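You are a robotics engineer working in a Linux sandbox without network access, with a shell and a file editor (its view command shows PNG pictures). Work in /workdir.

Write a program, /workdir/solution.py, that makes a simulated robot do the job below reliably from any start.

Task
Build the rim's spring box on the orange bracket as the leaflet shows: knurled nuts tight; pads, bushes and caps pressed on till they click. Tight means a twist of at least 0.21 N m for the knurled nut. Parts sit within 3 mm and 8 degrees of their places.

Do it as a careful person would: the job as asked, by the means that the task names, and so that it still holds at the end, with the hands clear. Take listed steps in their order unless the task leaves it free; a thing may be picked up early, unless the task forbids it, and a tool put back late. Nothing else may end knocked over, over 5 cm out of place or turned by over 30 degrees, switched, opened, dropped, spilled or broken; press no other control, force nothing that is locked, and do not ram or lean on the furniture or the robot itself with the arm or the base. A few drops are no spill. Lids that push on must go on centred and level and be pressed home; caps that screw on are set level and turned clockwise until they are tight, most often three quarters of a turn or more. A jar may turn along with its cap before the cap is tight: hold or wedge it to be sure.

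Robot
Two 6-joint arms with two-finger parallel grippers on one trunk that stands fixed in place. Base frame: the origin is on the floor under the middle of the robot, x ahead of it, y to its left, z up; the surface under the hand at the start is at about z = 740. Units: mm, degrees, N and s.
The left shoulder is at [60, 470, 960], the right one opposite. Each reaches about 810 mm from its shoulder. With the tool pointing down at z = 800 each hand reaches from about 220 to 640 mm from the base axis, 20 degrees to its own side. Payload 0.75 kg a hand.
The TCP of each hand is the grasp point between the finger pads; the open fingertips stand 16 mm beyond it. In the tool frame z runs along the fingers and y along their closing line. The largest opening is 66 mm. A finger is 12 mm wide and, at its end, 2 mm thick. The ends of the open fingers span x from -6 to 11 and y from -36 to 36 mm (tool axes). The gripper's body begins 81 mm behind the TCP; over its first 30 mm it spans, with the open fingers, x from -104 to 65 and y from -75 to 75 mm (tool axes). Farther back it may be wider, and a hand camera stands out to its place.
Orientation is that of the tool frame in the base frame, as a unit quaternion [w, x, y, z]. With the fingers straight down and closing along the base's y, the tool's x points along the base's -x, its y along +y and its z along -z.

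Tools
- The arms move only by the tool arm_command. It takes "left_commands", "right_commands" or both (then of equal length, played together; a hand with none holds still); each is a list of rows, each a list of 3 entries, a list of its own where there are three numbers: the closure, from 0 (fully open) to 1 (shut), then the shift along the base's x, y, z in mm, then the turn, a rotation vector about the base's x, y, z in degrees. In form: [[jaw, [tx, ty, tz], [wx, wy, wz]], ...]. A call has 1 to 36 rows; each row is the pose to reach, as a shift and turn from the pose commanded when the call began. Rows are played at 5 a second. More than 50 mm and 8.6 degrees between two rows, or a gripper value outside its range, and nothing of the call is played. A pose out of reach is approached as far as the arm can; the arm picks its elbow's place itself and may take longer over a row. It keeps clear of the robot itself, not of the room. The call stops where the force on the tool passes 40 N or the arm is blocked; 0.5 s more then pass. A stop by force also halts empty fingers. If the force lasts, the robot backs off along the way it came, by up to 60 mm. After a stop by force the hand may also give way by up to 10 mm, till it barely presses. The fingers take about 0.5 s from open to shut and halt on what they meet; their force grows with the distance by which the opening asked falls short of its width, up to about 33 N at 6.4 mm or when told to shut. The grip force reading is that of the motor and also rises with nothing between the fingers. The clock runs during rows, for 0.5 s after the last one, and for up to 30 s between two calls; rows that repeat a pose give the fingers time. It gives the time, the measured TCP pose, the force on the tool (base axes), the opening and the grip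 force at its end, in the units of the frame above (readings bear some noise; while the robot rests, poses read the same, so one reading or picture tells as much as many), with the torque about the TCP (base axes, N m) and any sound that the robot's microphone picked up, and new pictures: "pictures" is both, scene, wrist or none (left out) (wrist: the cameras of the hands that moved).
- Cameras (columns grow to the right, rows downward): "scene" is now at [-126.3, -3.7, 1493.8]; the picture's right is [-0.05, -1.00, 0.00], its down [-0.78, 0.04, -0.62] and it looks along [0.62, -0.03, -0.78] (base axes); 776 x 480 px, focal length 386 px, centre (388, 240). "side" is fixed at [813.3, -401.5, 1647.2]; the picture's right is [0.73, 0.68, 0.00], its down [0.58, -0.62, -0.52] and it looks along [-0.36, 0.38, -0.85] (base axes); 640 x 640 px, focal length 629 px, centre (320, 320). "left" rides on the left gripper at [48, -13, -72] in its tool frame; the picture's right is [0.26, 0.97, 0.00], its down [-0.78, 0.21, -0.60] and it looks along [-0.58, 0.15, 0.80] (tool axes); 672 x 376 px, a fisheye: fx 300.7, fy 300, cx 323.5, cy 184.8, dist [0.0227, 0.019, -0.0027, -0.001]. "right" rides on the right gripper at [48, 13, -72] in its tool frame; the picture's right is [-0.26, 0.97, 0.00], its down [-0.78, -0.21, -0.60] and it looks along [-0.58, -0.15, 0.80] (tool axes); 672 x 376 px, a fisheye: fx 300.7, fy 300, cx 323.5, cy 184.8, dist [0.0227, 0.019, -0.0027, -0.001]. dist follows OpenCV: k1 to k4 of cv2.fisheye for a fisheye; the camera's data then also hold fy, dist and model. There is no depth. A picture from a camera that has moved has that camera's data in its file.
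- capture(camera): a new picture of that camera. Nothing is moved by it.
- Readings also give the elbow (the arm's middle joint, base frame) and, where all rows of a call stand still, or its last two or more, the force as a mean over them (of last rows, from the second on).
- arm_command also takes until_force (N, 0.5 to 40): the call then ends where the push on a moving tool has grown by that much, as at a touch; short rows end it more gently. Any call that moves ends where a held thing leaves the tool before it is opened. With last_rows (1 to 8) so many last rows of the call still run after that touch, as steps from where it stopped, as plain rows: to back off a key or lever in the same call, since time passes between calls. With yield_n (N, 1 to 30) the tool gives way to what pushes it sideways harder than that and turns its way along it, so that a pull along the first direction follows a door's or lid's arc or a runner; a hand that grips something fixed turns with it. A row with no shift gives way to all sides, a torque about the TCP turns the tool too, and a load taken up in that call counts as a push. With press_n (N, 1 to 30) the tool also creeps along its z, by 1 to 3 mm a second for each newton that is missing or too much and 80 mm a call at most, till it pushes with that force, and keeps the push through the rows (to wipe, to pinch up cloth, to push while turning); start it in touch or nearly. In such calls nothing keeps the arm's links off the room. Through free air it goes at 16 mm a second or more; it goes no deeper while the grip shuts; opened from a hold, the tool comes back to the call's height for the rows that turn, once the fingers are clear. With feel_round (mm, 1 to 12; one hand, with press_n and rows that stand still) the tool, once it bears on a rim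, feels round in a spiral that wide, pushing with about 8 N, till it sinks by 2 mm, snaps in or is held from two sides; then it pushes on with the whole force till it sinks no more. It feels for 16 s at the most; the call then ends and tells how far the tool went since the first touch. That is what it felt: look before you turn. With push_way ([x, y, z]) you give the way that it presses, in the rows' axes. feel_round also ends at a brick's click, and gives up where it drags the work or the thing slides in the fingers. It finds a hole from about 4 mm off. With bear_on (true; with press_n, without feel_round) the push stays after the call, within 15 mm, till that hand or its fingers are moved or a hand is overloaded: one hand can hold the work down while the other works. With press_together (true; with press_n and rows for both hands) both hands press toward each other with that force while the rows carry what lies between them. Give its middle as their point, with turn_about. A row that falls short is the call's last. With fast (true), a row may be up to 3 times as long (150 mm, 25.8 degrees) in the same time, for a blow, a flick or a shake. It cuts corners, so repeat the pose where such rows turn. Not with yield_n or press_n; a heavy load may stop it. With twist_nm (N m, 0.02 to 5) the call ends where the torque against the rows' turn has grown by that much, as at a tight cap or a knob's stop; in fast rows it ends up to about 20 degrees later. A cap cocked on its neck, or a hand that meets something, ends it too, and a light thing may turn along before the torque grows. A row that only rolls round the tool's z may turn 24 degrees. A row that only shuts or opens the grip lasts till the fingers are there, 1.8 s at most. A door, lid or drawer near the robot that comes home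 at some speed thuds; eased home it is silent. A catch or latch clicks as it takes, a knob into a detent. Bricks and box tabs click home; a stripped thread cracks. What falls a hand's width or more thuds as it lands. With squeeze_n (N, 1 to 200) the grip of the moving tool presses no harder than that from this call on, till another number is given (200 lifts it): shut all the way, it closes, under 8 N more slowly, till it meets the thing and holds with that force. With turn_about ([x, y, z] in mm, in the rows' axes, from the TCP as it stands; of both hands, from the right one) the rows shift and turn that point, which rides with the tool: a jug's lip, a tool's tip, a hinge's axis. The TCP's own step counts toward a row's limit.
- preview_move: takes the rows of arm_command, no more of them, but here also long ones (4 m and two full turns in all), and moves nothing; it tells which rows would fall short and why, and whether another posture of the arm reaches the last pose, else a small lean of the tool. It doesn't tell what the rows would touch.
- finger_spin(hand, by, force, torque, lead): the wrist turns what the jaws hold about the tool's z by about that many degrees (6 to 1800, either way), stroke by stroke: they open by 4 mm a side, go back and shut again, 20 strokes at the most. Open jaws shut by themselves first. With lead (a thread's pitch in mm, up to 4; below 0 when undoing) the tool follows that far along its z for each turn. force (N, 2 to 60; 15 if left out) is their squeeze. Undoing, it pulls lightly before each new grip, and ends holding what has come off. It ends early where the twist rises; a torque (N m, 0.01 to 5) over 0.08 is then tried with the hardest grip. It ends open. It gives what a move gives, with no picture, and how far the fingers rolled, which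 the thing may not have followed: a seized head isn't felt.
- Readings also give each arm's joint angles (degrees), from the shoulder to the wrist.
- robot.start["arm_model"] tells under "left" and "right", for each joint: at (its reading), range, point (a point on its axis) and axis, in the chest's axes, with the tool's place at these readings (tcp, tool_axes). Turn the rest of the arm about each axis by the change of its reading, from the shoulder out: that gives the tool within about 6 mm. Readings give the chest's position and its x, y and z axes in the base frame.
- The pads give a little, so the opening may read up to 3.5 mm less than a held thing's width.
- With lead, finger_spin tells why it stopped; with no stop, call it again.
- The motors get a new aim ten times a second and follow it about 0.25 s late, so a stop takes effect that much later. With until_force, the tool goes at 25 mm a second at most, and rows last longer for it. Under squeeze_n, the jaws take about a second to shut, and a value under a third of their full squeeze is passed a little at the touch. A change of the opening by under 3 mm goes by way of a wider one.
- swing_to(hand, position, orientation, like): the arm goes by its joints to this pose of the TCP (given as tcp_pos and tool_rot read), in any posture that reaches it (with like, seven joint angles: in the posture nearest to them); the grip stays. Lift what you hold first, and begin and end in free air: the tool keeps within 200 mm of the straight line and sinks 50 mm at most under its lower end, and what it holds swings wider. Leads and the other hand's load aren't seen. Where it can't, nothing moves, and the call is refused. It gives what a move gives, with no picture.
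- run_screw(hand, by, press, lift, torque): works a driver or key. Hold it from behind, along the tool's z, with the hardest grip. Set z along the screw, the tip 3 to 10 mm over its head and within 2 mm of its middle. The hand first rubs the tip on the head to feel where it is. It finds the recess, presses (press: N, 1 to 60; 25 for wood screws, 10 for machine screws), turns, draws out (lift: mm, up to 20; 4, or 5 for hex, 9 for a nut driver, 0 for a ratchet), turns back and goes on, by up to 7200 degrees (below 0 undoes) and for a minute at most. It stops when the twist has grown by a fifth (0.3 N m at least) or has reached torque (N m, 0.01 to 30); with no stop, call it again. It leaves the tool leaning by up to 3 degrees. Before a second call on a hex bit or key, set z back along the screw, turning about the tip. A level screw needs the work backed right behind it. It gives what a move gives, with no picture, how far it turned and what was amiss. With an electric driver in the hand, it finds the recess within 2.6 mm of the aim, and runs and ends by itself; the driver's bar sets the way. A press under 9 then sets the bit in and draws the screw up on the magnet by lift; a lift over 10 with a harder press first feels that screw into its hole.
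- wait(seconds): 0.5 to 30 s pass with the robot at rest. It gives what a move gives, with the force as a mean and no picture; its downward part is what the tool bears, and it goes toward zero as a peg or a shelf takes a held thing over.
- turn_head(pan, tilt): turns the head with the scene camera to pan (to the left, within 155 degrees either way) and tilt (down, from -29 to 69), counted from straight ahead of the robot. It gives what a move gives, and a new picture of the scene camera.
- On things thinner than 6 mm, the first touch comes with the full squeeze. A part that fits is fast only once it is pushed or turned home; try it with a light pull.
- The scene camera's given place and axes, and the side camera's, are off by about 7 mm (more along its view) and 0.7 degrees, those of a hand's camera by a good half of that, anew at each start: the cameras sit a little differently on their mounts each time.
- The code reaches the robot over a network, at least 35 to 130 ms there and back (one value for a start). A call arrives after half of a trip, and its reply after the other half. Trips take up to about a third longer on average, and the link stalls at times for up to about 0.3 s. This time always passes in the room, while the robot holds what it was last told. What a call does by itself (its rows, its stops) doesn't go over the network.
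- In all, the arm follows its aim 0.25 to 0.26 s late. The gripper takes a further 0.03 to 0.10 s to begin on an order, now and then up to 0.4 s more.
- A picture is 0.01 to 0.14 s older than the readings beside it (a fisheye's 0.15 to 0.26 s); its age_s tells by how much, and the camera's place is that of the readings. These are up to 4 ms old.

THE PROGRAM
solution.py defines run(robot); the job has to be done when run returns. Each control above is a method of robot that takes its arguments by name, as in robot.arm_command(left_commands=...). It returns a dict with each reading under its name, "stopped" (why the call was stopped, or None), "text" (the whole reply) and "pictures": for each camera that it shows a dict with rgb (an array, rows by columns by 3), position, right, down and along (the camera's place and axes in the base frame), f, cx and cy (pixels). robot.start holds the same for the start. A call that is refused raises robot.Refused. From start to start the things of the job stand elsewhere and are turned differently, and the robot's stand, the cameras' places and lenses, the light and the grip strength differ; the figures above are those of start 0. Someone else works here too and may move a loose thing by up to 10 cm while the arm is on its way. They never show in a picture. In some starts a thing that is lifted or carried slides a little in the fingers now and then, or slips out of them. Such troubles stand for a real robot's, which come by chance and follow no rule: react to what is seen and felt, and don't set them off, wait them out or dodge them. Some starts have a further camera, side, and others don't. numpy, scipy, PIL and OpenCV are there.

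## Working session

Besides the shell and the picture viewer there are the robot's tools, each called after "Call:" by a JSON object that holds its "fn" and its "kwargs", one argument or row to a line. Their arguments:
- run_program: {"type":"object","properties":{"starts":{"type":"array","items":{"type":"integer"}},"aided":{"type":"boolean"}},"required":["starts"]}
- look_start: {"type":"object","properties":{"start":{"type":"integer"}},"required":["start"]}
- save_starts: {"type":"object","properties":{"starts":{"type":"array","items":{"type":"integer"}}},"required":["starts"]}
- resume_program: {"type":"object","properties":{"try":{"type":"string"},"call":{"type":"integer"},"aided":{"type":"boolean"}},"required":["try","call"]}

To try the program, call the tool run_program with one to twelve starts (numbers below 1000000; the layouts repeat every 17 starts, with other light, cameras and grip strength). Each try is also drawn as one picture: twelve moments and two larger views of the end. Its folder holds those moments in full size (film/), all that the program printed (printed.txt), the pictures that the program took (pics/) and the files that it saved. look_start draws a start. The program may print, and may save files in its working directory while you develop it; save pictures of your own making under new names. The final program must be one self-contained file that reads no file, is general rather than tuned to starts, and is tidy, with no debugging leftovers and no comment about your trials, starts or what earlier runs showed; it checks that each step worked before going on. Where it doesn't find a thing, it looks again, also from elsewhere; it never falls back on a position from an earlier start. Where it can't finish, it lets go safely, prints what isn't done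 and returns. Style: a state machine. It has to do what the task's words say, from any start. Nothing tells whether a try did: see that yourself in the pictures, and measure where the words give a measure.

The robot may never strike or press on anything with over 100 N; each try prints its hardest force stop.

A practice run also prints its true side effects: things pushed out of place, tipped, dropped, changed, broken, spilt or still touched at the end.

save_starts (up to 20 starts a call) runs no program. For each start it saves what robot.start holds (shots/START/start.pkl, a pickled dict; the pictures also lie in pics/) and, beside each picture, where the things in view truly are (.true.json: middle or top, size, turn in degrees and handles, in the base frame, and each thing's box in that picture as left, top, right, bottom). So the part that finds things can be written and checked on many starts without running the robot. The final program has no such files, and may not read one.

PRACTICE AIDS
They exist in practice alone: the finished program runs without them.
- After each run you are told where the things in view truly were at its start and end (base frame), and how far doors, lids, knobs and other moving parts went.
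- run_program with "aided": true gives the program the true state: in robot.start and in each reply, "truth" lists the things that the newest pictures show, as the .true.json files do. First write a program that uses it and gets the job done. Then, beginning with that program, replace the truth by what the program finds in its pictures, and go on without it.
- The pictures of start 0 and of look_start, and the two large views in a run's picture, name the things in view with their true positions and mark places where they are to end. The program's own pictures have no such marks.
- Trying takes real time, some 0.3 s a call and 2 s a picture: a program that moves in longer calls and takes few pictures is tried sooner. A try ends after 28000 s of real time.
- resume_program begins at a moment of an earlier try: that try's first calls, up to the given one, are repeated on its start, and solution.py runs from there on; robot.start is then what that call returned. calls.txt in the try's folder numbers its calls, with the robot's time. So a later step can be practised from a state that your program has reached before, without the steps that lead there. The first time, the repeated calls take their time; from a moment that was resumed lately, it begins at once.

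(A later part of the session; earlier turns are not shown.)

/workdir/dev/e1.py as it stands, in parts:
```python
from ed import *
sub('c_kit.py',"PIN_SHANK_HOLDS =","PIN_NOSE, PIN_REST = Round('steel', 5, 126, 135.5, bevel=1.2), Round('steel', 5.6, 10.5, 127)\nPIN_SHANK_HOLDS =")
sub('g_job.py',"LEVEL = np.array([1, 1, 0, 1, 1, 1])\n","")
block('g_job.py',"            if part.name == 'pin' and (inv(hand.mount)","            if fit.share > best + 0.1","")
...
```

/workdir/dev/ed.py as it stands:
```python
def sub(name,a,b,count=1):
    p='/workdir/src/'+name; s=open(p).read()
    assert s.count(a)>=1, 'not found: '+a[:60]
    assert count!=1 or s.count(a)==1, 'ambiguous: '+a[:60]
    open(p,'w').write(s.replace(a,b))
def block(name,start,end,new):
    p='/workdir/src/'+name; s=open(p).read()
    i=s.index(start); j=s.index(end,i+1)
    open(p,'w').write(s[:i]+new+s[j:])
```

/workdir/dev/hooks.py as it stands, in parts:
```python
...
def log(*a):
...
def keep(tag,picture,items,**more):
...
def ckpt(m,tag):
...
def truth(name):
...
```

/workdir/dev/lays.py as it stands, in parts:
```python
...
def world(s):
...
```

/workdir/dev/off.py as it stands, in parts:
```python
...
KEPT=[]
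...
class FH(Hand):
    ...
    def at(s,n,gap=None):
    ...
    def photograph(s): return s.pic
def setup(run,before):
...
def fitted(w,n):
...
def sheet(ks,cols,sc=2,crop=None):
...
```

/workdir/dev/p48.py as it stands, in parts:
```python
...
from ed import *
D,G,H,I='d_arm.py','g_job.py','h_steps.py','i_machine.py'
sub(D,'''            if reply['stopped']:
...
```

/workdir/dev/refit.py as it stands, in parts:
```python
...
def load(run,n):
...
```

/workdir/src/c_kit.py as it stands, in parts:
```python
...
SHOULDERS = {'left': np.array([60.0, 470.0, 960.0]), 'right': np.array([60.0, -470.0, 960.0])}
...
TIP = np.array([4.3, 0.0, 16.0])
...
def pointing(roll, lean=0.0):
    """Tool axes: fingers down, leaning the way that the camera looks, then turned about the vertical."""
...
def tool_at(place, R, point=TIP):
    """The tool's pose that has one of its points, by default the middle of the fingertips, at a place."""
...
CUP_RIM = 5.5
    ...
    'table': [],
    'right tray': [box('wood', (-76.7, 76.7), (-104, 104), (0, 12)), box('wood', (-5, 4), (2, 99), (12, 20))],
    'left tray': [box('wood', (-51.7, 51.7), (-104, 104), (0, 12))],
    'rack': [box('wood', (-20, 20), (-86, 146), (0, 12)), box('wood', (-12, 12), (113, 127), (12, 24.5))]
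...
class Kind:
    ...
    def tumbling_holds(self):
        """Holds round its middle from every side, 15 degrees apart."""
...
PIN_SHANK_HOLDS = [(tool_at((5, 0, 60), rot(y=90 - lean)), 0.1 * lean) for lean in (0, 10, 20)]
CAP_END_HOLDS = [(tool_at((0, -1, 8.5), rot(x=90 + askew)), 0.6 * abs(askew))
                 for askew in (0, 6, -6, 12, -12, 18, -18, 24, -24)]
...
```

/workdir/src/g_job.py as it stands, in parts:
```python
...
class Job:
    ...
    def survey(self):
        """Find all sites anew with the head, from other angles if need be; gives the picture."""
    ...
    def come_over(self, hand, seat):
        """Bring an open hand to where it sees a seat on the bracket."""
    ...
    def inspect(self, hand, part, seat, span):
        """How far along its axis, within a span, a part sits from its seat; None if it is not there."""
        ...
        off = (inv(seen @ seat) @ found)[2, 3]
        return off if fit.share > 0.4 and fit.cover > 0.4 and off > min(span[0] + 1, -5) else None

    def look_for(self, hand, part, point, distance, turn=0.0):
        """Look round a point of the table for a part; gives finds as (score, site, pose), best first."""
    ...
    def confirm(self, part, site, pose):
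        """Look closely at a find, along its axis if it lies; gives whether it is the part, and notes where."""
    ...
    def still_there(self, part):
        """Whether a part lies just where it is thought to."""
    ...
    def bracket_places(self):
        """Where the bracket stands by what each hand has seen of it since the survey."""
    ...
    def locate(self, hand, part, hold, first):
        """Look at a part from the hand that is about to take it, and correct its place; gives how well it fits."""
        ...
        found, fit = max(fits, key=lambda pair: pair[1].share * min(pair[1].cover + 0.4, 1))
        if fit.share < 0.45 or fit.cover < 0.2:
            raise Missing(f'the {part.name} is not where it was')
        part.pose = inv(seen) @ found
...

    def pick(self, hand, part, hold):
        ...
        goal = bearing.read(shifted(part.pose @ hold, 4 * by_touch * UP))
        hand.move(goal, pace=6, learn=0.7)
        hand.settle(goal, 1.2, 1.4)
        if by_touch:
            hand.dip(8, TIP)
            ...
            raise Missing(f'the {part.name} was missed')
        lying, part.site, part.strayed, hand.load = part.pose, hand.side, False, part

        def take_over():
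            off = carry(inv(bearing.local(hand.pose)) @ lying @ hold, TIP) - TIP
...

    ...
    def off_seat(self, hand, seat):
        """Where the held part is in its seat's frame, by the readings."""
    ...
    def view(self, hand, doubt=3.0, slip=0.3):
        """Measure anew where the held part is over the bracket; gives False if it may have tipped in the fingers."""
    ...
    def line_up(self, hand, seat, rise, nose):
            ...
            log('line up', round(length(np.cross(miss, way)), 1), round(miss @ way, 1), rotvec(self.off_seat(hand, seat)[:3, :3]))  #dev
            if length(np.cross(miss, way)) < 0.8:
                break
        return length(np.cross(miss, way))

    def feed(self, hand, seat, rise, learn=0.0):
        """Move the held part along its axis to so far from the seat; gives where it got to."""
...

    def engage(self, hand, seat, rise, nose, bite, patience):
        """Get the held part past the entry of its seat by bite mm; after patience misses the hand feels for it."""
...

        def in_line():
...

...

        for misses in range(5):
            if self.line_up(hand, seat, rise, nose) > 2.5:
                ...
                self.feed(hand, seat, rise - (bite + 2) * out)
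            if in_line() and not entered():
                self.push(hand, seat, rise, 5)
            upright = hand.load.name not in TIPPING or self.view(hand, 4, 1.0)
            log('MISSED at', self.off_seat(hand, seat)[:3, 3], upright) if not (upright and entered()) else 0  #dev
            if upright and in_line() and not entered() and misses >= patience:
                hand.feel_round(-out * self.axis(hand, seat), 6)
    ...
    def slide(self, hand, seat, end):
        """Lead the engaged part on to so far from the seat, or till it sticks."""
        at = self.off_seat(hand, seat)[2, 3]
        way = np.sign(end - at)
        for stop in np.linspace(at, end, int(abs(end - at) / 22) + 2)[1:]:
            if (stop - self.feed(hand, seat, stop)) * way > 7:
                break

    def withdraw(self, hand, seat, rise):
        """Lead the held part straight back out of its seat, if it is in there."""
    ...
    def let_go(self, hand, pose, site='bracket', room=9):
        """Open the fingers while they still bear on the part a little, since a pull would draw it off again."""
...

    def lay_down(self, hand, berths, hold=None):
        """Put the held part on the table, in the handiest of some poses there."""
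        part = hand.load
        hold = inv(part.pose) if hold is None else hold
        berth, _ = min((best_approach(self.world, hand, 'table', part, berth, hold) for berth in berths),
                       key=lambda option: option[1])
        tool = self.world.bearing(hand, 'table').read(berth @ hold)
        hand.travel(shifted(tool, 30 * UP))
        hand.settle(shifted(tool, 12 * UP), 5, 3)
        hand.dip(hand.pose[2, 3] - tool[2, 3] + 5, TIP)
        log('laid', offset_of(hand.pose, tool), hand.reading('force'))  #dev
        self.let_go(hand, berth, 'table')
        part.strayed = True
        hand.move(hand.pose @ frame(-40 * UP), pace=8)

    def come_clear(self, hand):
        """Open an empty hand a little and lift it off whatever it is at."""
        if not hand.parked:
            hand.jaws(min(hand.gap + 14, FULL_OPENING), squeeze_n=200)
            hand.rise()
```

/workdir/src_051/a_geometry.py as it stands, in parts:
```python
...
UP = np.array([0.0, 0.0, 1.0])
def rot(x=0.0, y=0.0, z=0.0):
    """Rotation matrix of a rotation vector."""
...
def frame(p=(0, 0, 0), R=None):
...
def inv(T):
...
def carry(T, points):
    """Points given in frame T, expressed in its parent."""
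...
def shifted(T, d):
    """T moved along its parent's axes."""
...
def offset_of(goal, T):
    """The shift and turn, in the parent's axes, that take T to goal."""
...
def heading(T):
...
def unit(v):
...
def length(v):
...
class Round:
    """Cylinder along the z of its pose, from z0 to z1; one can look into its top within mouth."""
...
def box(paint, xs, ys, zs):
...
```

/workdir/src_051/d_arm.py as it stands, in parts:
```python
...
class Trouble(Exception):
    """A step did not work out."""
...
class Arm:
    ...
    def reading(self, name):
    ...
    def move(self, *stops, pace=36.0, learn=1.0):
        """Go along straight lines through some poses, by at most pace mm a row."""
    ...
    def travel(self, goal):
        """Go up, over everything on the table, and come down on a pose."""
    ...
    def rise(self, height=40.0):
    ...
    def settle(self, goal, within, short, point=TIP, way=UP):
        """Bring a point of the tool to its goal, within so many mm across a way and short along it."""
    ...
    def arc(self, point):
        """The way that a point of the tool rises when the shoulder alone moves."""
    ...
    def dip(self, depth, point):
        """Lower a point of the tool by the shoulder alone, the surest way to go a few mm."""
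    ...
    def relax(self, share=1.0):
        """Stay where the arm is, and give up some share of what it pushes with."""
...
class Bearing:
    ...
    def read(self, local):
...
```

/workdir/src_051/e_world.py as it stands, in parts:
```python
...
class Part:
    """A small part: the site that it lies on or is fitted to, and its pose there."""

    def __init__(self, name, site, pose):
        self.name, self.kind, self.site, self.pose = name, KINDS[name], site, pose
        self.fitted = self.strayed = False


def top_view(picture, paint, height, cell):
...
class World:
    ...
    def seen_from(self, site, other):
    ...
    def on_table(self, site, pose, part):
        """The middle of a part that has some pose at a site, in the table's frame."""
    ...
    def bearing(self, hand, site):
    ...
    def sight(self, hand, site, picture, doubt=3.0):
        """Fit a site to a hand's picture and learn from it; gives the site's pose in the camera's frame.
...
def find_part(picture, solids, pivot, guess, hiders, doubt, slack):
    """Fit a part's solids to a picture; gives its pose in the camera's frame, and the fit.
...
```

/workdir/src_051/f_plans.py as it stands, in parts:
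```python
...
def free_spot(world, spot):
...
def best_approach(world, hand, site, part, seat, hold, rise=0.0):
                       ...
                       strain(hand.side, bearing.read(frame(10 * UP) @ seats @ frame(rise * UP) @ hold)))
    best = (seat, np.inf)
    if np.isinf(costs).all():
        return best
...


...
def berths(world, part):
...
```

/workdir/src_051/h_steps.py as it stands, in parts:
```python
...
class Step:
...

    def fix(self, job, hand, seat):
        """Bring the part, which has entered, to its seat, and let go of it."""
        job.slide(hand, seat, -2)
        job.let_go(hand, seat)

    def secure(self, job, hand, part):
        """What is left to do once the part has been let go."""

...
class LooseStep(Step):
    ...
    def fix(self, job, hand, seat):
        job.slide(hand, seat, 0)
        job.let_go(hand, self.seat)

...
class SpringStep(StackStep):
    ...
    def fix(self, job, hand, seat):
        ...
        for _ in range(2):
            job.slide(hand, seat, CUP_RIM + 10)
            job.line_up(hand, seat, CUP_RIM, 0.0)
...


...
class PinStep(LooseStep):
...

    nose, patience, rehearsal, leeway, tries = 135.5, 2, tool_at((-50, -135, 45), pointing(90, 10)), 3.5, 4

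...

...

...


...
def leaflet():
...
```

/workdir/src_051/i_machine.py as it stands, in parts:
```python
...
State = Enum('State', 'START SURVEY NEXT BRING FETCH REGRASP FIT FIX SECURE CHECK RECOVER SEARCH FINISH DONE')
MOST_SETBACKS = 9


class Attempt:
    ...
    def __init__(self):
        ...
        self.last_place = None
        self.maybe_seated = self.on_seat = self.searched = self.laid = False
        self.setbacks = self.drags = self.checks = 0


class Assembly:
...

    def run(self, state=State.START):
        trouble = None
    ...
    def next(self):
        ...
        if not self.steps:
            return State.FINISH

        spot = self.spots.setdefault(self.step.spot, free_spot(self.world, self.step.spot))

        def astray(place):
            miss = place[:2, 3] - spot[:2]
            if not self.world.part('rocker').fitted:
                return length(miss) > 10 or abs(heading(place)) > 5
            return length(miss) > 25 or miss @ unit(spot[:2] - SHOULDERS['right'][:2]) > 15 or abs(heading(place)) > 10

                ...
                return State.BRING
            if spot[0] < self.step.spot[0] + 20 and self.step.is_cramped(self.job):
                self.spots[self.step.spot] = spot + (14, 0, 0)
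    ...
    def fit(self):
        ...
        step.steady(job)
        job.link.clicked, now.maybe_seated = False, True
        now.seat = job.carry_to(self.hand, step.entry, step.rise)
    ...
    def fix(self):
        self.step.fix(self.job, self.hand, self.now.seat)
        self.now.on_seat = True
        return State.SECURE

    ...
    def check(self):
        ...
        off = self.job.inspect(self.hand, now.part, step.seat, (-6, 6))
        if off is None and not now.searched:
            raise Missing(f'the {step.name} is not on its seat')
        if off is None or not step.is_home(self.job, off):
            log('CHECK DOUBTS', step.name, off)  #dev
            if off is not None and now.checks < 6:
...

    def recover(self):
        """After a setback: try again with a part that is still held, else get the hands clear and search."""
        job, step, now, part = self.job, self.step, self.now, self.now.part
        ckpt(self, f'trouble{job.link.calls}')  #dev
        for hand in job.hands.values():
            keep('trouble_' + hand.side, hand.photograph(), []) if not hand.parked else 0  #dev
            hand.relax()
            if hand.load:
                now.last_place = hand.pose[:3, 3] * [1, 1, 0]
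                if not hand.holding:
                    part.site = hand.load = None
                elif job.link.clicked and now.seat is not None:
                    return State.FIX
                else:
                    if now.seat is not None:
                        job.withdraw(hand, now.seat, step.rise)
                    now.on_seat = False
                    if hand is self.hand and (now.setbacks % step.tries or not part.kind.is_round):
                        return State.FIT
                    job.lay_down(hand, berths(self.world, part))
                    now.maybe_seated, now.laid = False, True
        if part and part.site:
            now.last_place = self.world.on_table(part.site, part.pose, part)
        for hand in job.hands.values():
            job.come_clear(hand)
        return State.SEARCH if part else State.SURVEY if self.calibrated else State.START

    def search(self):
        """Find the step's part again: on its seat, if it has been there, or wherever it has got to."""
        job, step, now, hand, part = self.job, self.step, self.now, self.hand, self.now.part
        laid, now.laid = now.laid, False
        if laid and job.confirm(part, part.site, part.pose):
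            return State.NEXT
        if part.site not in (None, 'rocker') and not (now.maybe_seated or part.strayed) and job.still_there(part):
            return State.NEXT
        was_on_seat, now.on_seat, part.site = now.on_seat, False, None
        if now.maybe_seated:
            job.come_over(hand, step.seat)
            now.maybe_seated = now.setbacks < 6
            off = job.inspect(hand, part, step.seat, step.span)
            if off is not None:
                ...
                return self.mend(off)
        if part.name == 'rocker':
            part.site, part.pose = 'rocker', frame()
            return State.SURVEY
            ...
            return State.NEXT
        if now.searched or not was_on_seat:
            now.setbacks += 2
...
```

View /workdir/m.png

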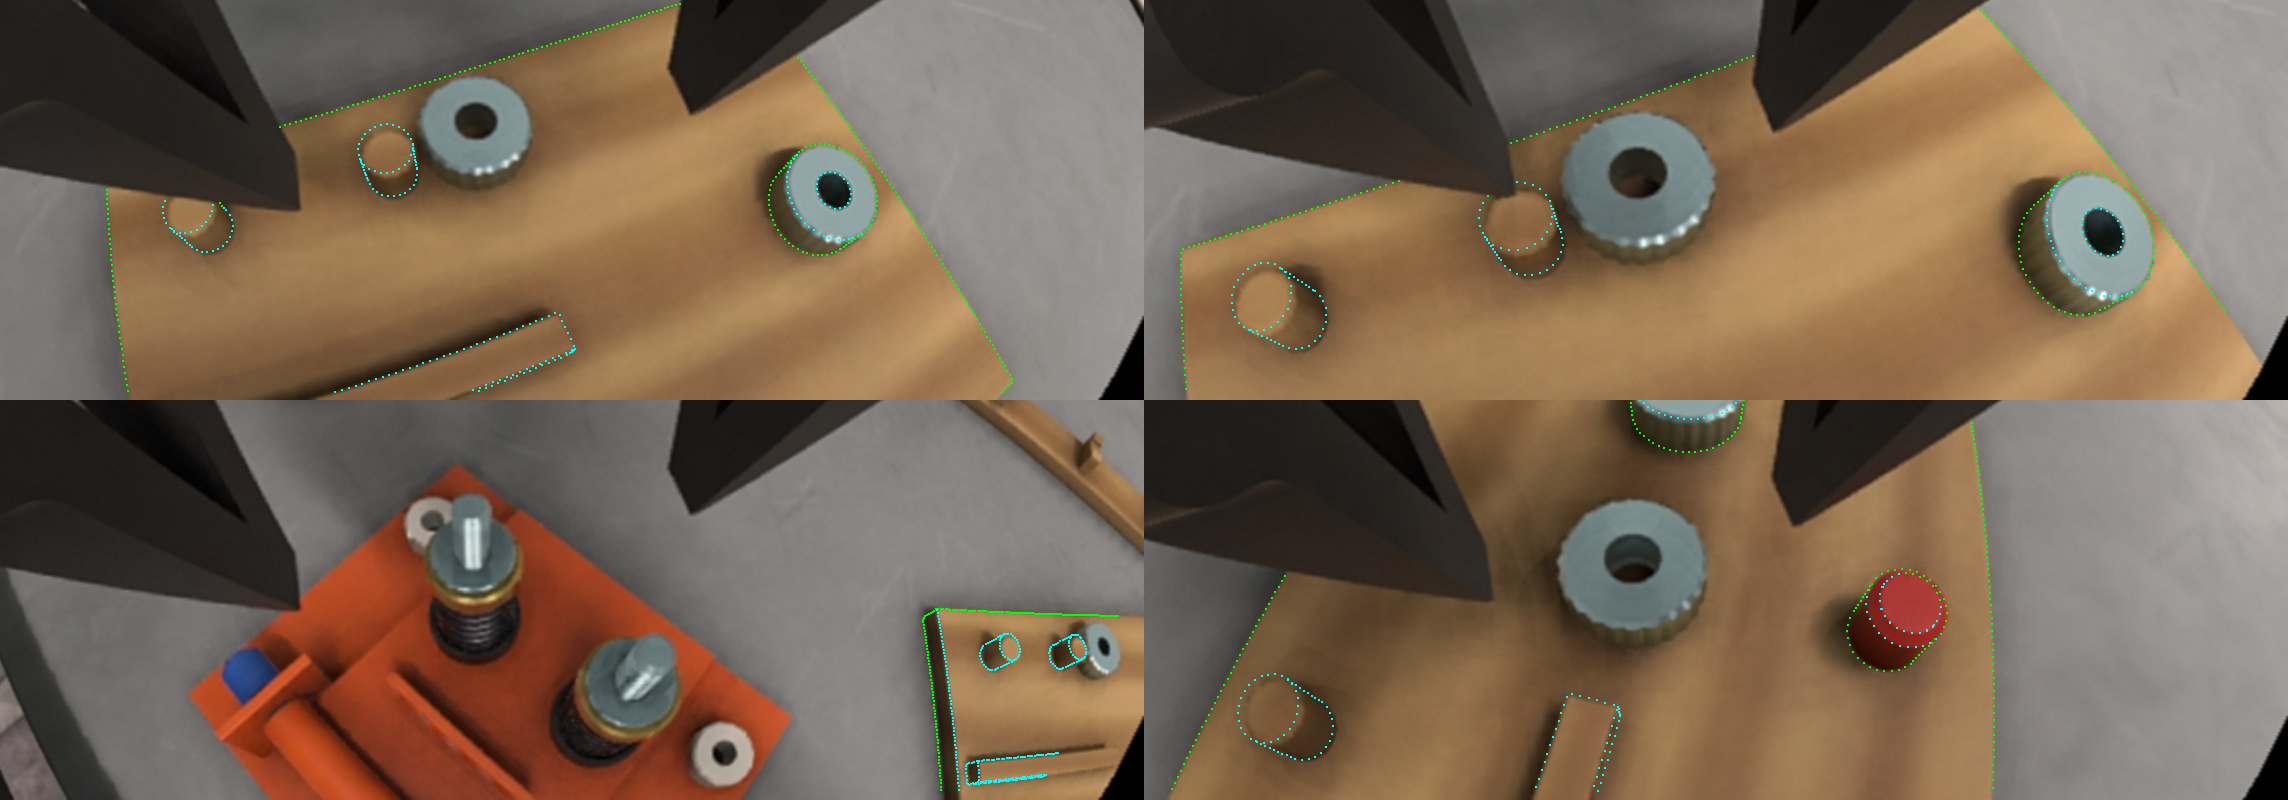

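```bash
cd /workdir/dev && cat > e2.py <<'E'
from ed import *
# pegs
sub('c_kit.py',"box('wood', (-5, 4), (2, 99), (12, 20))],","box('wood', (-5, 4), (2, 99), (12, 20))]\n                  + [Round('wood', 6, 12, 26, frame((53.3, y, 0))) for y in (25, 75)],")
sub('c_kit.py',"CAP_END_HOLDS =","DANGLING_HOLD = tool_at((0, 0, 22), rot(x=25) @ pointing(0))\nCAP_END_HOLDS =")
# shunned ways, origin
sub('e_world.py','''    """A small part: the site that it lies on or is fitted to, and its pose there."""
''','''    """A small part: the site that it lies on or is fitted to, and its pose there.

    shunned holds the closing lines along which the fingers have failed to take it, and
    origin the site and pose from which they last did.
    """
''')
sub('e_world.py',"        self.fitted = self.strayed = False\n","        self.fitted = self.strayed = False\n        self.shunned, self.origin = [], (site, pose)\n")
sub('f_plans.py',"""    best = (seat, np.inf)
    if np.isinf""","""    for line in part.shunned if np.array_equal(seat, part.pose) else []:
        costs += 40 * (np.abs((seats @ hold)[:, :3, 1] @ line) > 0.9)
    best = (seat, np.inf)
    if np.isinf""")
sub('g_job.py',"""        hand.move(goal, pace=6, learn=0.7)
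        hand.settle(goal, 1.2, 1.4)
""","""        part.shunned += [(part.pose @ hold)[:3, 1]] * (part.strayed and abs(part.pose[2, 2]) > 0.5)
        hand.move(goal, pace=6, learn=0.7)
        hand.settle(goal, 1.2, 1.4)
""".replace("(part.strayed and abs(part.pose[2, 2]) > 0.5)","bool(part.strayed and abs(part.pose[2, 2]) > 0.5)"))
sub('g_job.py',"""        lying, part.site, part.strayed, hand.load = part.pose, hand.side, False, part
""","""        lying, part.site, part.strayed, hand.load = part.pose, hand.side, False, part
        part.shunned, part.origin = [], (site, lying)
""")
# entry
block('g_job.py',"    def engage(","        for misses in range(5):",'''    def in_line(self, hand, seat, nose, within=4.0):
        """Whether the held part's nose is on its seat's axis, and the part points along that."""
        off = self.off_seat(hand, seat)
        return length(carry(off, nose * UP)[:2]) < within and off[2, 2] > np.cos(np.radians(15))

    def depth(self, hand, seat, rise):
        """How far the held part is past the entry of its seat."""
        return (rise - self.off_seat(hand, seat)[2, 3]) * np.sign(rise)

    def engage(self, hand, seat, rise, nose, bite, patience):
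        """Get the held part past the entry of its seat by bite mm; after patience misses the hand feels for it."""
        out = np.sign(rise)

        def entered():
            return self.link.clicked or (self.depth(hand, seat, rise) > bite and self.in_line(hand, seat, nose))

        def held_up():
            return self.in_line(hand, seat, nose) and not entered()

''')
sub('g_job.py',"if in_line() and not entered():\n                self.push","if held_up():\n                self.push")
sub('g_job.py',"if upright and in_line() and not entered() and misses","if upright and held_up() and misses")
sub('g_job.py','''        """Lead the engaged part on to so far from the seat, or till it sticks."""''','''        """Lead the engaged part on to so far from the seat; gives False if it sticks on the way."""''')
sub('g_job.py',"""        for stop in np.linspace(at, end, int(abs(end - at) / 22) + 2)[1:]:
            if (stop - self.feed(hand, seat, stop)) * way > 7:
                break
""","""        stops = np.linspace(at, end, int(abs(end - at) / 22) + 2)[1:]
        return all((stop - self.feed(hand, seat, stop)) * way <= 7 for stop in stops)
""")
sub('g_job.py',"""            if length(np.cross(miss, way)) < 0.8:
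                break""","""            if length(np.cross(miss, way)) < 0.8 and (seat[2, 2] > 0.9 or miss @ way < 9.5):
                break""")
block('g_job.py',"    def lay_down(","    def come_clear",'''    def lay_down(self, hand, berths, hold=None):
        """Put the held part on the table, in the handiest of some poses there."""
        part = hand.load
        hold = inv(part.pose) if hold is None else hold
        berth, _ = min((best_approach(self.world, hand, 'table', part, berth, hold) for berth in berths),
                       key=lambda option: option[1])
        self.set_down(hand, 'table', berth, hold, 5)
        part.strayed = True

    def set_down(self, hand, site, pose, hold, within):
        """Lower the held part to a pose at a site, within so many mm, and let go of it."""
        tool = self.world.bearing(hand, site).read(pose @ hold)
        hand.travel(shifted(tool, 30 * UP))
        way = hand.arc(TIP)
        hand.settle(shifted(tool, 12 * way), within, 3, TIP, way)
        hand.dip(hand.pose[2, 3] - tool[2, 3] + within, TIP)
        log('laid', offset_of(hand.pose, tool), hand.reading('force'))  #dev
        self.let_go(hand, pose, site)
        hand.move(hand.pose @ frame(-40 * UP), pace=8)

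''')
sub('h_steps.py','''    def fix(self, job, hand, seat):
        """Bring the part, which has entered, to its seat, and let go of it."""
        job.slide(hand, seat, -2)
''','''    def prove_entry(self, job, hand, seat, depth=6.0):
        """Look whether the part is so far in, since the arm's give or a sliding bracket can feign that."""
        job.view(hand, 8)
        log('PROOF', round(job.depth(hand, seat, self.rise), 1), carry(job.off_seat(hand, seat), self.nose * UP)[:2], truth(self.name))  #dev
        if job.depth(hand, seat, self.rise) < depth or not job.in_line(hand, seat, self.nose, 7):
            raise Trouble(f'the {self.name} sticks')

    def lead_on(self, job, hand, seat, end):
        """Slide the part on to so far from its seat; where it sticks, it must at least have entered."""
        if not job.slide(hand, seat, end) and job.depth(hand, seat, self.rise) < 20:
            self.prove_entry(job, hand, seat)

    def fix(self, job, hand, seat):
        """Bring the part, which has entered, to its seat, and let go of it."""
        self.lead_on(job, hand, seat, -2)
''')
sub('h_steps.py',"""        job.slide(hand, seat, 0)
        job.let_go(hand, self.seat)""","""        self.lead_on(job, hand, seat, 0)
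        job.let_go(hand, self.seat)""")
sub('h_steps.py',"job.slide(hand, seat, CUP_RIM + 10)","self.lead_on(job, hand, seat, CUP_RIM + 10)")
block('h_steps.py',"""        job.slide(hand, seat, 0)
        for _ in range(4):""","    def secure(self, job, hand, part):\n        pusher",'''        job.feed(hand, seat, self.rise + 13)
        self.prove_entry(job, hand, seat)
        job.slide(hand, seat, 0)
        for depth in (15, 25, 35, 43):
            self.prove_entry(job, hand, seat, depth)
            off = job.off_seat(hand, seat)[2, 3]
            if off >= -9:
                break
            job.feed(hand, seat, min(off + 18, 0), learn=0.6)
        job.let_go(hand, seat @ frame(off * UP))
        hand.rise(25)

    def put_aside(self, job, hand, part):
        """The pin goes back into its cradles."""
        site, pose = part.origin
        if site != 'rack' or not job.world.bearing(hand, site).known:
            return super().put_aside(job, hand, part)
        job.set_down(hand, site, pose, inv(part.pose), 1.5)

''')
sub('h_steps.py','''    def secure(self, job, hand, part):
        """What is left''','''    def put_aside(self, job, hand, part):
        """Lay the held part down, to be taken anew."""
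        job.lay_down(hand, berths(job.world, part))

    def secure(self, job, hand, part):
        """What is left''')
sub('h_steps.py',"pointing(90, 10)), 3.5, 4","pointing(90, 10)), 3.5, 3")
# machine
block('i_machine.py',"        spot = self.spots.setdefault","            if spot[0] < self.step.spot[0]",'''        spot = self.spots.setdefault(self.step.spot, free_spot(self.world, self.step.spot))
        if self.bracket_was_shoved():
            return State.SURVEY
        if self.now.drags < MOST_DRAGS:
            if self.is_astray(self.world.places['bracket']):
                return State.BRING
''')
sub('i_machine.py',"            return State.FINISH\n\n        spot","            return State.FINISH\n        spot")
sub('i_machine.py',"MOST_SETBACKS = 9\n","MOST_SETBACKS, MOST_DRAGS = 11, 4\n")
sub('i_machine.py',"    def run(self, state=State.START):",'''    def is_astray(self, place):
        """Whether a place of the bracket is too far from where the present step is done."""
        spot = self.spots[self.step.spot]
        miss = place[:2, 3] - spot[:2]
        if not self.world.part('rocker').fitted:
            return length(miss) > 10 or abs(heading(place)) > 5
        return length(miss) > 25 or miss @ unit(spot[:2] - SHOULDERS['right'][:2]) > 15 or abs(heading(place)) > 10

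    def bracket_was_shoved(self):
        return self.now.drags < MOST_DRAGS and any(map(self.is_astray, self.job.bracket_places()))

    def run(self, state=State.START):''')
sub('i_machine.py',"self.maybe_seated = self.on_seat = self.searched = self.laid = False\n        self.setbacks = self.drags = self.checks = 0","self.maybe_seated = self.on_seat = self.released = self.searched = self.laid = False\n        self.setbacks = self.drags = self.checks = self.sightings = 0")
sub('i_machine.py',"        self.now.on_seat = True\n        return State.SECURE","        self.now.on_seat = self.now.released = True\n        return State.SECURE")
sub('i_machine.py',"job.link.clicked, now.maybe_seated = False, True","job.link.clicked, now.maybe_seated, now.released, now.sightings = False, True, False, 0")
block('i_machine.py',"    def recover(self):","    def search(self):",'''    def recover(self):
        """After a setback: try again with a part that is still held, else get the hands clear and search."""
        job, step, now, part = self.job, self.step, self.now, self.now.part
        ckpt(self, f'trouble{job.link.calls}')  #dev
        for hand in job.hands.values():
            keep('trouble_' + hand.side, hand.photograph(), []) if not hand.parked else 0  #dev
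            hand.relax()
            if hand.holding:
                if job.link.clicked and now.seat is not None:
                    return State.FIX
                if now.seat is not None:
                    job.withdraw(hand, now.seat, step.rise)
                now.on_seat = False
                worth_a_try = now.setbacks % step.tries and not (part.name == 'pin' and self.bracket_was_shoved())
                if hand is self.hand and (worth_a_try or not part.kind.is_round):
                    return State.FIT
                step.put_aside(job, hand, part)
                now.maybe_seated, now.laid = False, True
            elif hand.load:
                self.give_up_load(hand)
        if part and part.site:
            now.last_place = self.world.on_table(part.site, part.pose, part)
        for hand in job.hands.values():
            job.come_clear(hand)
        if now.on_seat and now.maybe_seated and self.bracket_was_shoved() and part.name != 'rocker':
            part.site = None
            return State.SURVEY
        return State.SEARCH if part else State.SURVEY if self.calibrated else State.START

    def give_up_load(self, hand):
        """The fingers have shut. A washer may still hang edgewise in them, so it is let go just over the table."""
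        part = hand.load
        self.now.last_place = hand.pose[:3, 3] * [1, 1, 0]
        if part.name == 'washer' and not self.now.laid:
            self.now.laid = True
            self.job.lay_down(hand, berths(self.world, part), DANGLING_HOLD)
        else:
            part.site = hand.load = None

''')
block('i_machine.py',"        laid, now.laid = now.laid, False","        if part.name == 'rocker':\n            part.site, part.pose",'''        laid, now.laid = now.laid and part.site, False
        if laid and (not part.strayed or job.confirm(part, part.site, part.pose)):
            return State.NEXT
        if part.site not in (None, 'rocker') and not (now.maybe_seated or part.strayed) and job.still_there(part):
            return State.NEXT
        now.on_seat, part.site = False, None
        if now.maybe_seated:
            job.come_over(hand, step.seat)
            now.maybe_seated = now.setbacks < 8
            off = job.inspect(hand, part, step.seat, step.span)
            if off is not None:
                now.maybe_seated = True
                return self.mend(off)
''')
sub('i_machine.py',"if now.searched or not was_on_seat:","if now.searched or not now.released:")
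sub('i_machine.py',"""        if off is None and not now.searched:
""","""        if off is None and not now.searched:
            now.unseen += 1
            now.maybe_seated = now.unseen < 3
""")
sub('i_machine.py',"sightings","unseen",0)
E
python3 e2.py && cat > owash.py <<'E'
from off import *
import io,contextlib
rec,job,w,head=setup('051_start222',875)
fitted(w,13); w.survey(head); h=job.hands['right']; p=w.part('washer'); p.site=None; st=leaflet()[13]
ks=[]
for n in (758,776,793,872):
    h.bearings.clear(); w.sight(h,'bracket',h.at(n,66),30); job.inspect(h,p,st.seat,st.span); ks.append(len(KEPT)-1)
rec,job,w,head=setup('051_start215',746)
fitted(w,13); w.survey(head); h=job.hands['right']; p=w.part('washer'); p.site=None
w.sight(h,'bracket',h.at(743,66),30)
for st in leaflet()[13:17]: job.inspect(h,w.part(st.name),st.seat,st.span); ks.append(len(KEPT)-1)
sheet(ks,4,3,(290,200,450,370))
E
python3 owash.py | grep INSPECT
```

```text
INSPECT washer [ 0.   0.1 11.4 -0.   0.   0. ] 0.44 0.41 
INSPECT washer [-0.1  0.2 11.6 -0.1  0.   0. ] 0.44 0.43 
INSPECT washer [-0.2  0.1 11.2 -0.  -0.   0. ] 0.44 0.43 
INSPECT washer [-0.1  0.2 12.1 -0.1  0.   0. ] 0.36 0.44 
INSPECT washer [ 0.1 -0.3  0.7 -0.  -0.  -0. ] 0.96 1.0 
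INSPECT washer [-0.4  0.1  1.7 -0.  -0.  -0. ] 1.0 1.0 
INSPECT nut [-0.3  0.3 -6.3 -0.1 -0.2  0. ] 0.47 0.74 
INSPECT nut [ 0.7  0.2 -9.6 -0.1  0.6 -0. ] 0.41 0.59 
```

View /workdir/m.png

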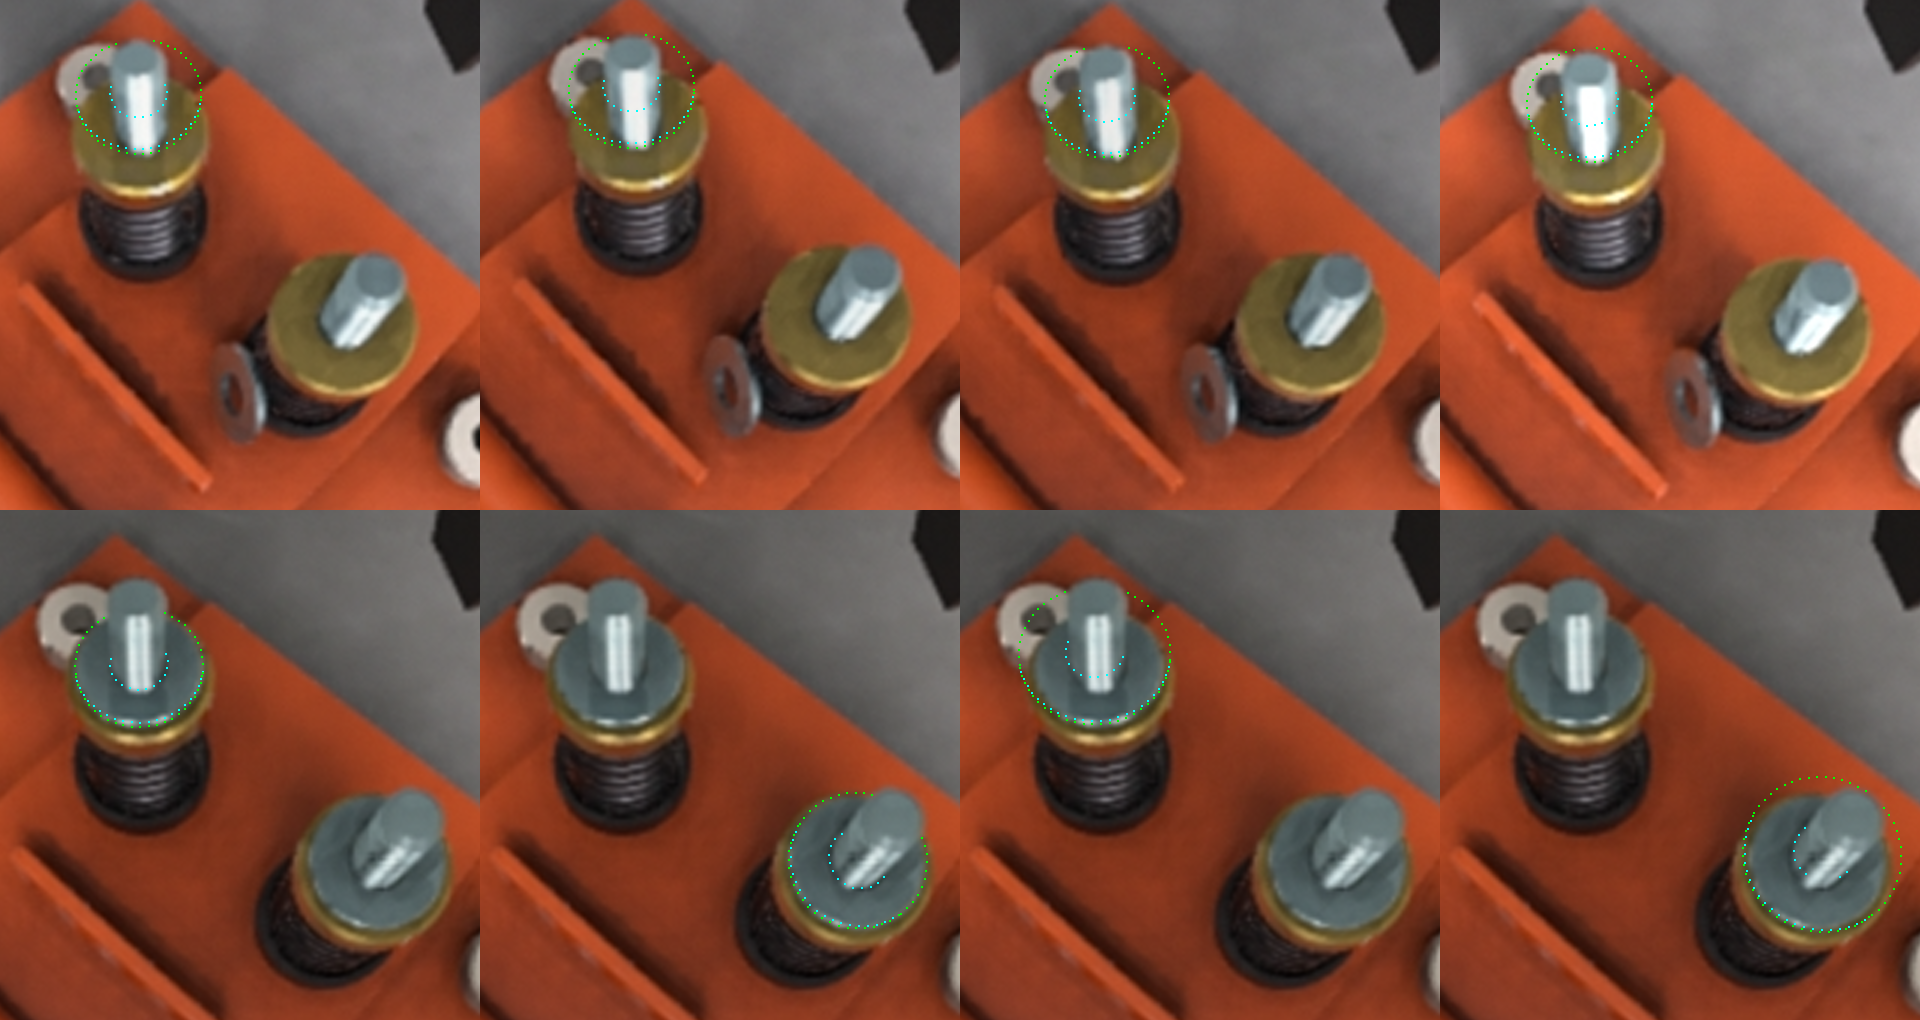

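```bash
cd /workdir/dev && python3 - <<'E'
from ed import *
sub('g_job.py',"        return off if fit.share > 0.4 and fit.cover > 0.4 and off > min(span[0] + 1, -5) else None","        plain = min(fit.share, fit.cover) > (0.6 if part.name == 'washer' else 0.4)\n        return off if plain and off > min(span[0] + 1, -5) else None")
sub('g_job.py',"""        if fit.share < 0.45 or fit.cover < 0.2:
            raise Missing""","""        if part.strayed and fit.share < 0.6:
            # It may lean on something; the fingers will set it straight.
            middle = frame(part.kind.height / 2 * UP)
            leaning, refit = find_part(picture, part.kind.solids, middle, found, hiders, (0, 0, 0, 18, 18, 0), (3, 3, 3, 15, 15, 0))
            if refit.share > max(fit.share + 0.15, 0.6):
                found, fit = shifted(found, (leaning @ middle - found @ middle)[:3, 3]), refit
        if fit.share < 0.45 or fit.cover < 0.2:
            raise Missing""")
E
cat > ocup.py <<'E'
from off import *
rec,job,w,head=setup('051_start213',507)
fitted(w,8); w.survey(head); h=job.hands['right']; p=w.part('cup'); p.site=None
h.travel=lambda g:None; h.within_reach=None
w.sight(h,'bracket',h.at(509,66),30); h.at(513)
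f=job.look_for(h,p,carry(w.seen_from('table','bracket'),(68,-85,0)),62); _,p.site,p.pose=f[0]; p.strayed=True; ks=[]; p0=p.pose
for n in (522,541,543,563):
    h.at(n,46); p.pose=p0
    try: print(job.locate(h,p,p.kind.tumbling_holds()[12],True), p.site,p.pose[:3,3])
    except Trouble as e: print(e)
    ks.append(len(KEPT)-1)
sheet(ks,4,3,(260,190,400,350))
E
python3 ocup.py | grep -v "survey\|^  part" ; python3 - <<'E'
import glob,json
for f in sorted(glob.glob('/workdir/runs/051_start216/pics/*.json'),key=lambda f:int(f.split('/')[-1].split('_')[0])):
    n=int(f.split('/')[-1].split('_')[0])
    if 450<n<830: d=json.load(open(f)); print(f.split('/')[-1][:5],[round(v) for v in d['position']] if 'scene' not in f else '',end='|')
E
```

```text
left mount [-6.3  3.8  7.5  0.1  0.1  0.2] 0.99 
right mount [-3.4  3.4 -6.8 -0.1 -0.1 -0.1] 0.97 
  sight bracket [  1.9 -30.1 -10.5  -3.4  -3.    2.1] share 0.84 307 
  sight bracket [-1.8  0.5  0.8  0.2 -0.   0.4] share 0.82 278 
LOOK FOR cup [ 385.1 -100.2   -0. ] 62 [(np.float64(0.78), 'bracket', [385.0, -99.0, 9.0], [-0.0, 0.0, -1.0]), (np.float64(0.08), 'bracket', [382.0, -81.0, 20.0], [-0.9, 0.5, 0.0])]  
  sight bracket [-6.4 -4.6 -3.2  0.2  0.4  0.5] share 0.59 122 
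0.9172932330827067 bracket [ 66.8 -84.9  19.3]
  sight bracket [-0.5 -0.5 -1.2 -0.1  0.2  0. ] share 0.6 127 
0.9323308270676691 bracket [ 66.8 -84.9  19.2]
  sight bracket [-0.6  0.2  0.1 -0.3 -0.1  0.1] share 0.58 122 
0.9285714285714286 bracket [ 66.5 -84.9  18.6]
  sight bracket [ 0.7  0.1 -0.6 -0.2 -0.  -0.2] share 0.56 121 
0.954954954954955 bracket [ 66.7 -84.9  19.1]
456_l [286, -14, 890]|459_r [464, -166, 953]|461_r [466, -163, 902]|463_r [467, -160, 884]|468_r [467, -161, 858]|471_r [299, -20, 981]|474_r [304, -20, 968]|481_r [302, -22, 889]|486_r [302, -22, 886]|491_r [304, -20, 888]|499_r [303, -20, 890]|502_r [304, -21, 893]|506_r [304, -19, 890]|512_r [308, -16, 930]|514_r [472, -209, 900]|516_r [472, -203, 886]|520_r [472, -205, 861]|524_r [297, -72, 982]|526_r [300, -71, 970]|530_r [299, -72, 964]|536_r [299, -71, 892]|540_r [299, -72, 891]|544_r [300, -71, 895]|549_r [300, -70, 891]|556_r [302, -68, 930]|569_r [299, -71, 945]|580_r [284, -37, 943]|592_r [299, -71, 946]|605_r [288, -36, 944]|619_r [297, -68, 946]|621_r [476, -253, 885]|623_r [478, -246, 870]|628_r [476, -250, 845]|632_r [300, -22, 962]|636_r [302, -19, 952]|644_r [302, -21, 946]|665_r [300, -15, 944]|667_r [480, -298, 886]|669_r [483, -292, 872]|673_r [482, -295, 845]|676_r [296, -74, 963]|678_r [299, -72, 952]|687_r [298, -74, 950]|698_r [297, -73, 947]|719_r [297, -70, 946]|730_r [286, -37, 943]|744_r [298, -69, 946]|754_r [286, -37, 942]|765_r [299, -72, 944]|775_r [284, -38, 944]|777_r [448, -194, 886]|779_r [451, -191, 869]|783_r [450, -192, 845]|786_r [297, -19, 956]|789_r [302, -22, 943]|796_r [301, -22, 942]|798_r [302, -22, 929]|804_r [300, -23, 949]|806_r [456, -242, 889]|808_r [455, -241, 870]|813_r [455, -242, 844]|816_r [296, -75, 953]|819_r [295, -74, 944]|822_r [297, -74, 928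]|828_r [298, -72, 956]|
```

View /workdir/m.png

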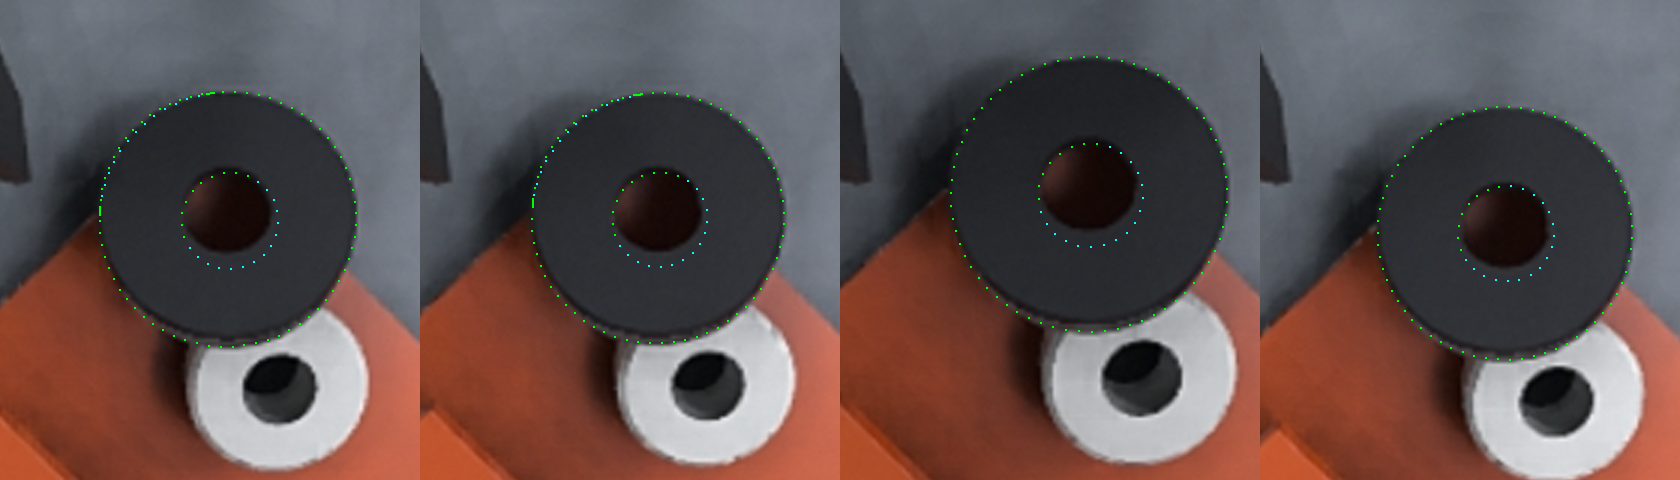

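```bash
cd /workdir; ls; ls src dev; wc -l src/*.py solution.py
```

```text
L
S
build.py
dev
final.py
lay.py
m.png
m1.png
m2.png
mont.py
pics
runs
shots
solution.py
src
src_041
src_043
src_044
src_045
src_047
src_048
src_049
src_051
start0
dev:
__pycache__
base.py
bundle.py
driver1.py
driver2.py
driver3.py
driver_full.py
e1.py
e2.py
ed.py
fing0.py
fing1.py
fing2.py
geo1.py
geo2.py
hooks.py
kin.py
lays.py
o220.py
ocup.py
off.py
opeg.py
opin.py
owash.py
pv.py
refit.py
rough.py
show.py
t_bias.py
t_cap.py
t_corr.py
t_hold.py
t_plan.py
t_rack.py
t_slide.py
t_survey.py
t_tow.py
tab.py
viz.py

src:
__pycache__
a_geometry.py
b_vision.py
c_kit.py
d_arm.py
e_world.py
f_plans.py
g_job.py
h_steps.py
head.txt
i_machine.py
   246 src/a_geometry.py
   217 src/b_vision.py
   203 src/c_kit.py
   379 src/d_arm.py
   255 src/e_world.py
   182 src/f_plans.py
   524 src/g_job.py
   398 src/h_steps.py
   276 src/i_machine.py
  2548 solution.py
  5228 total
```

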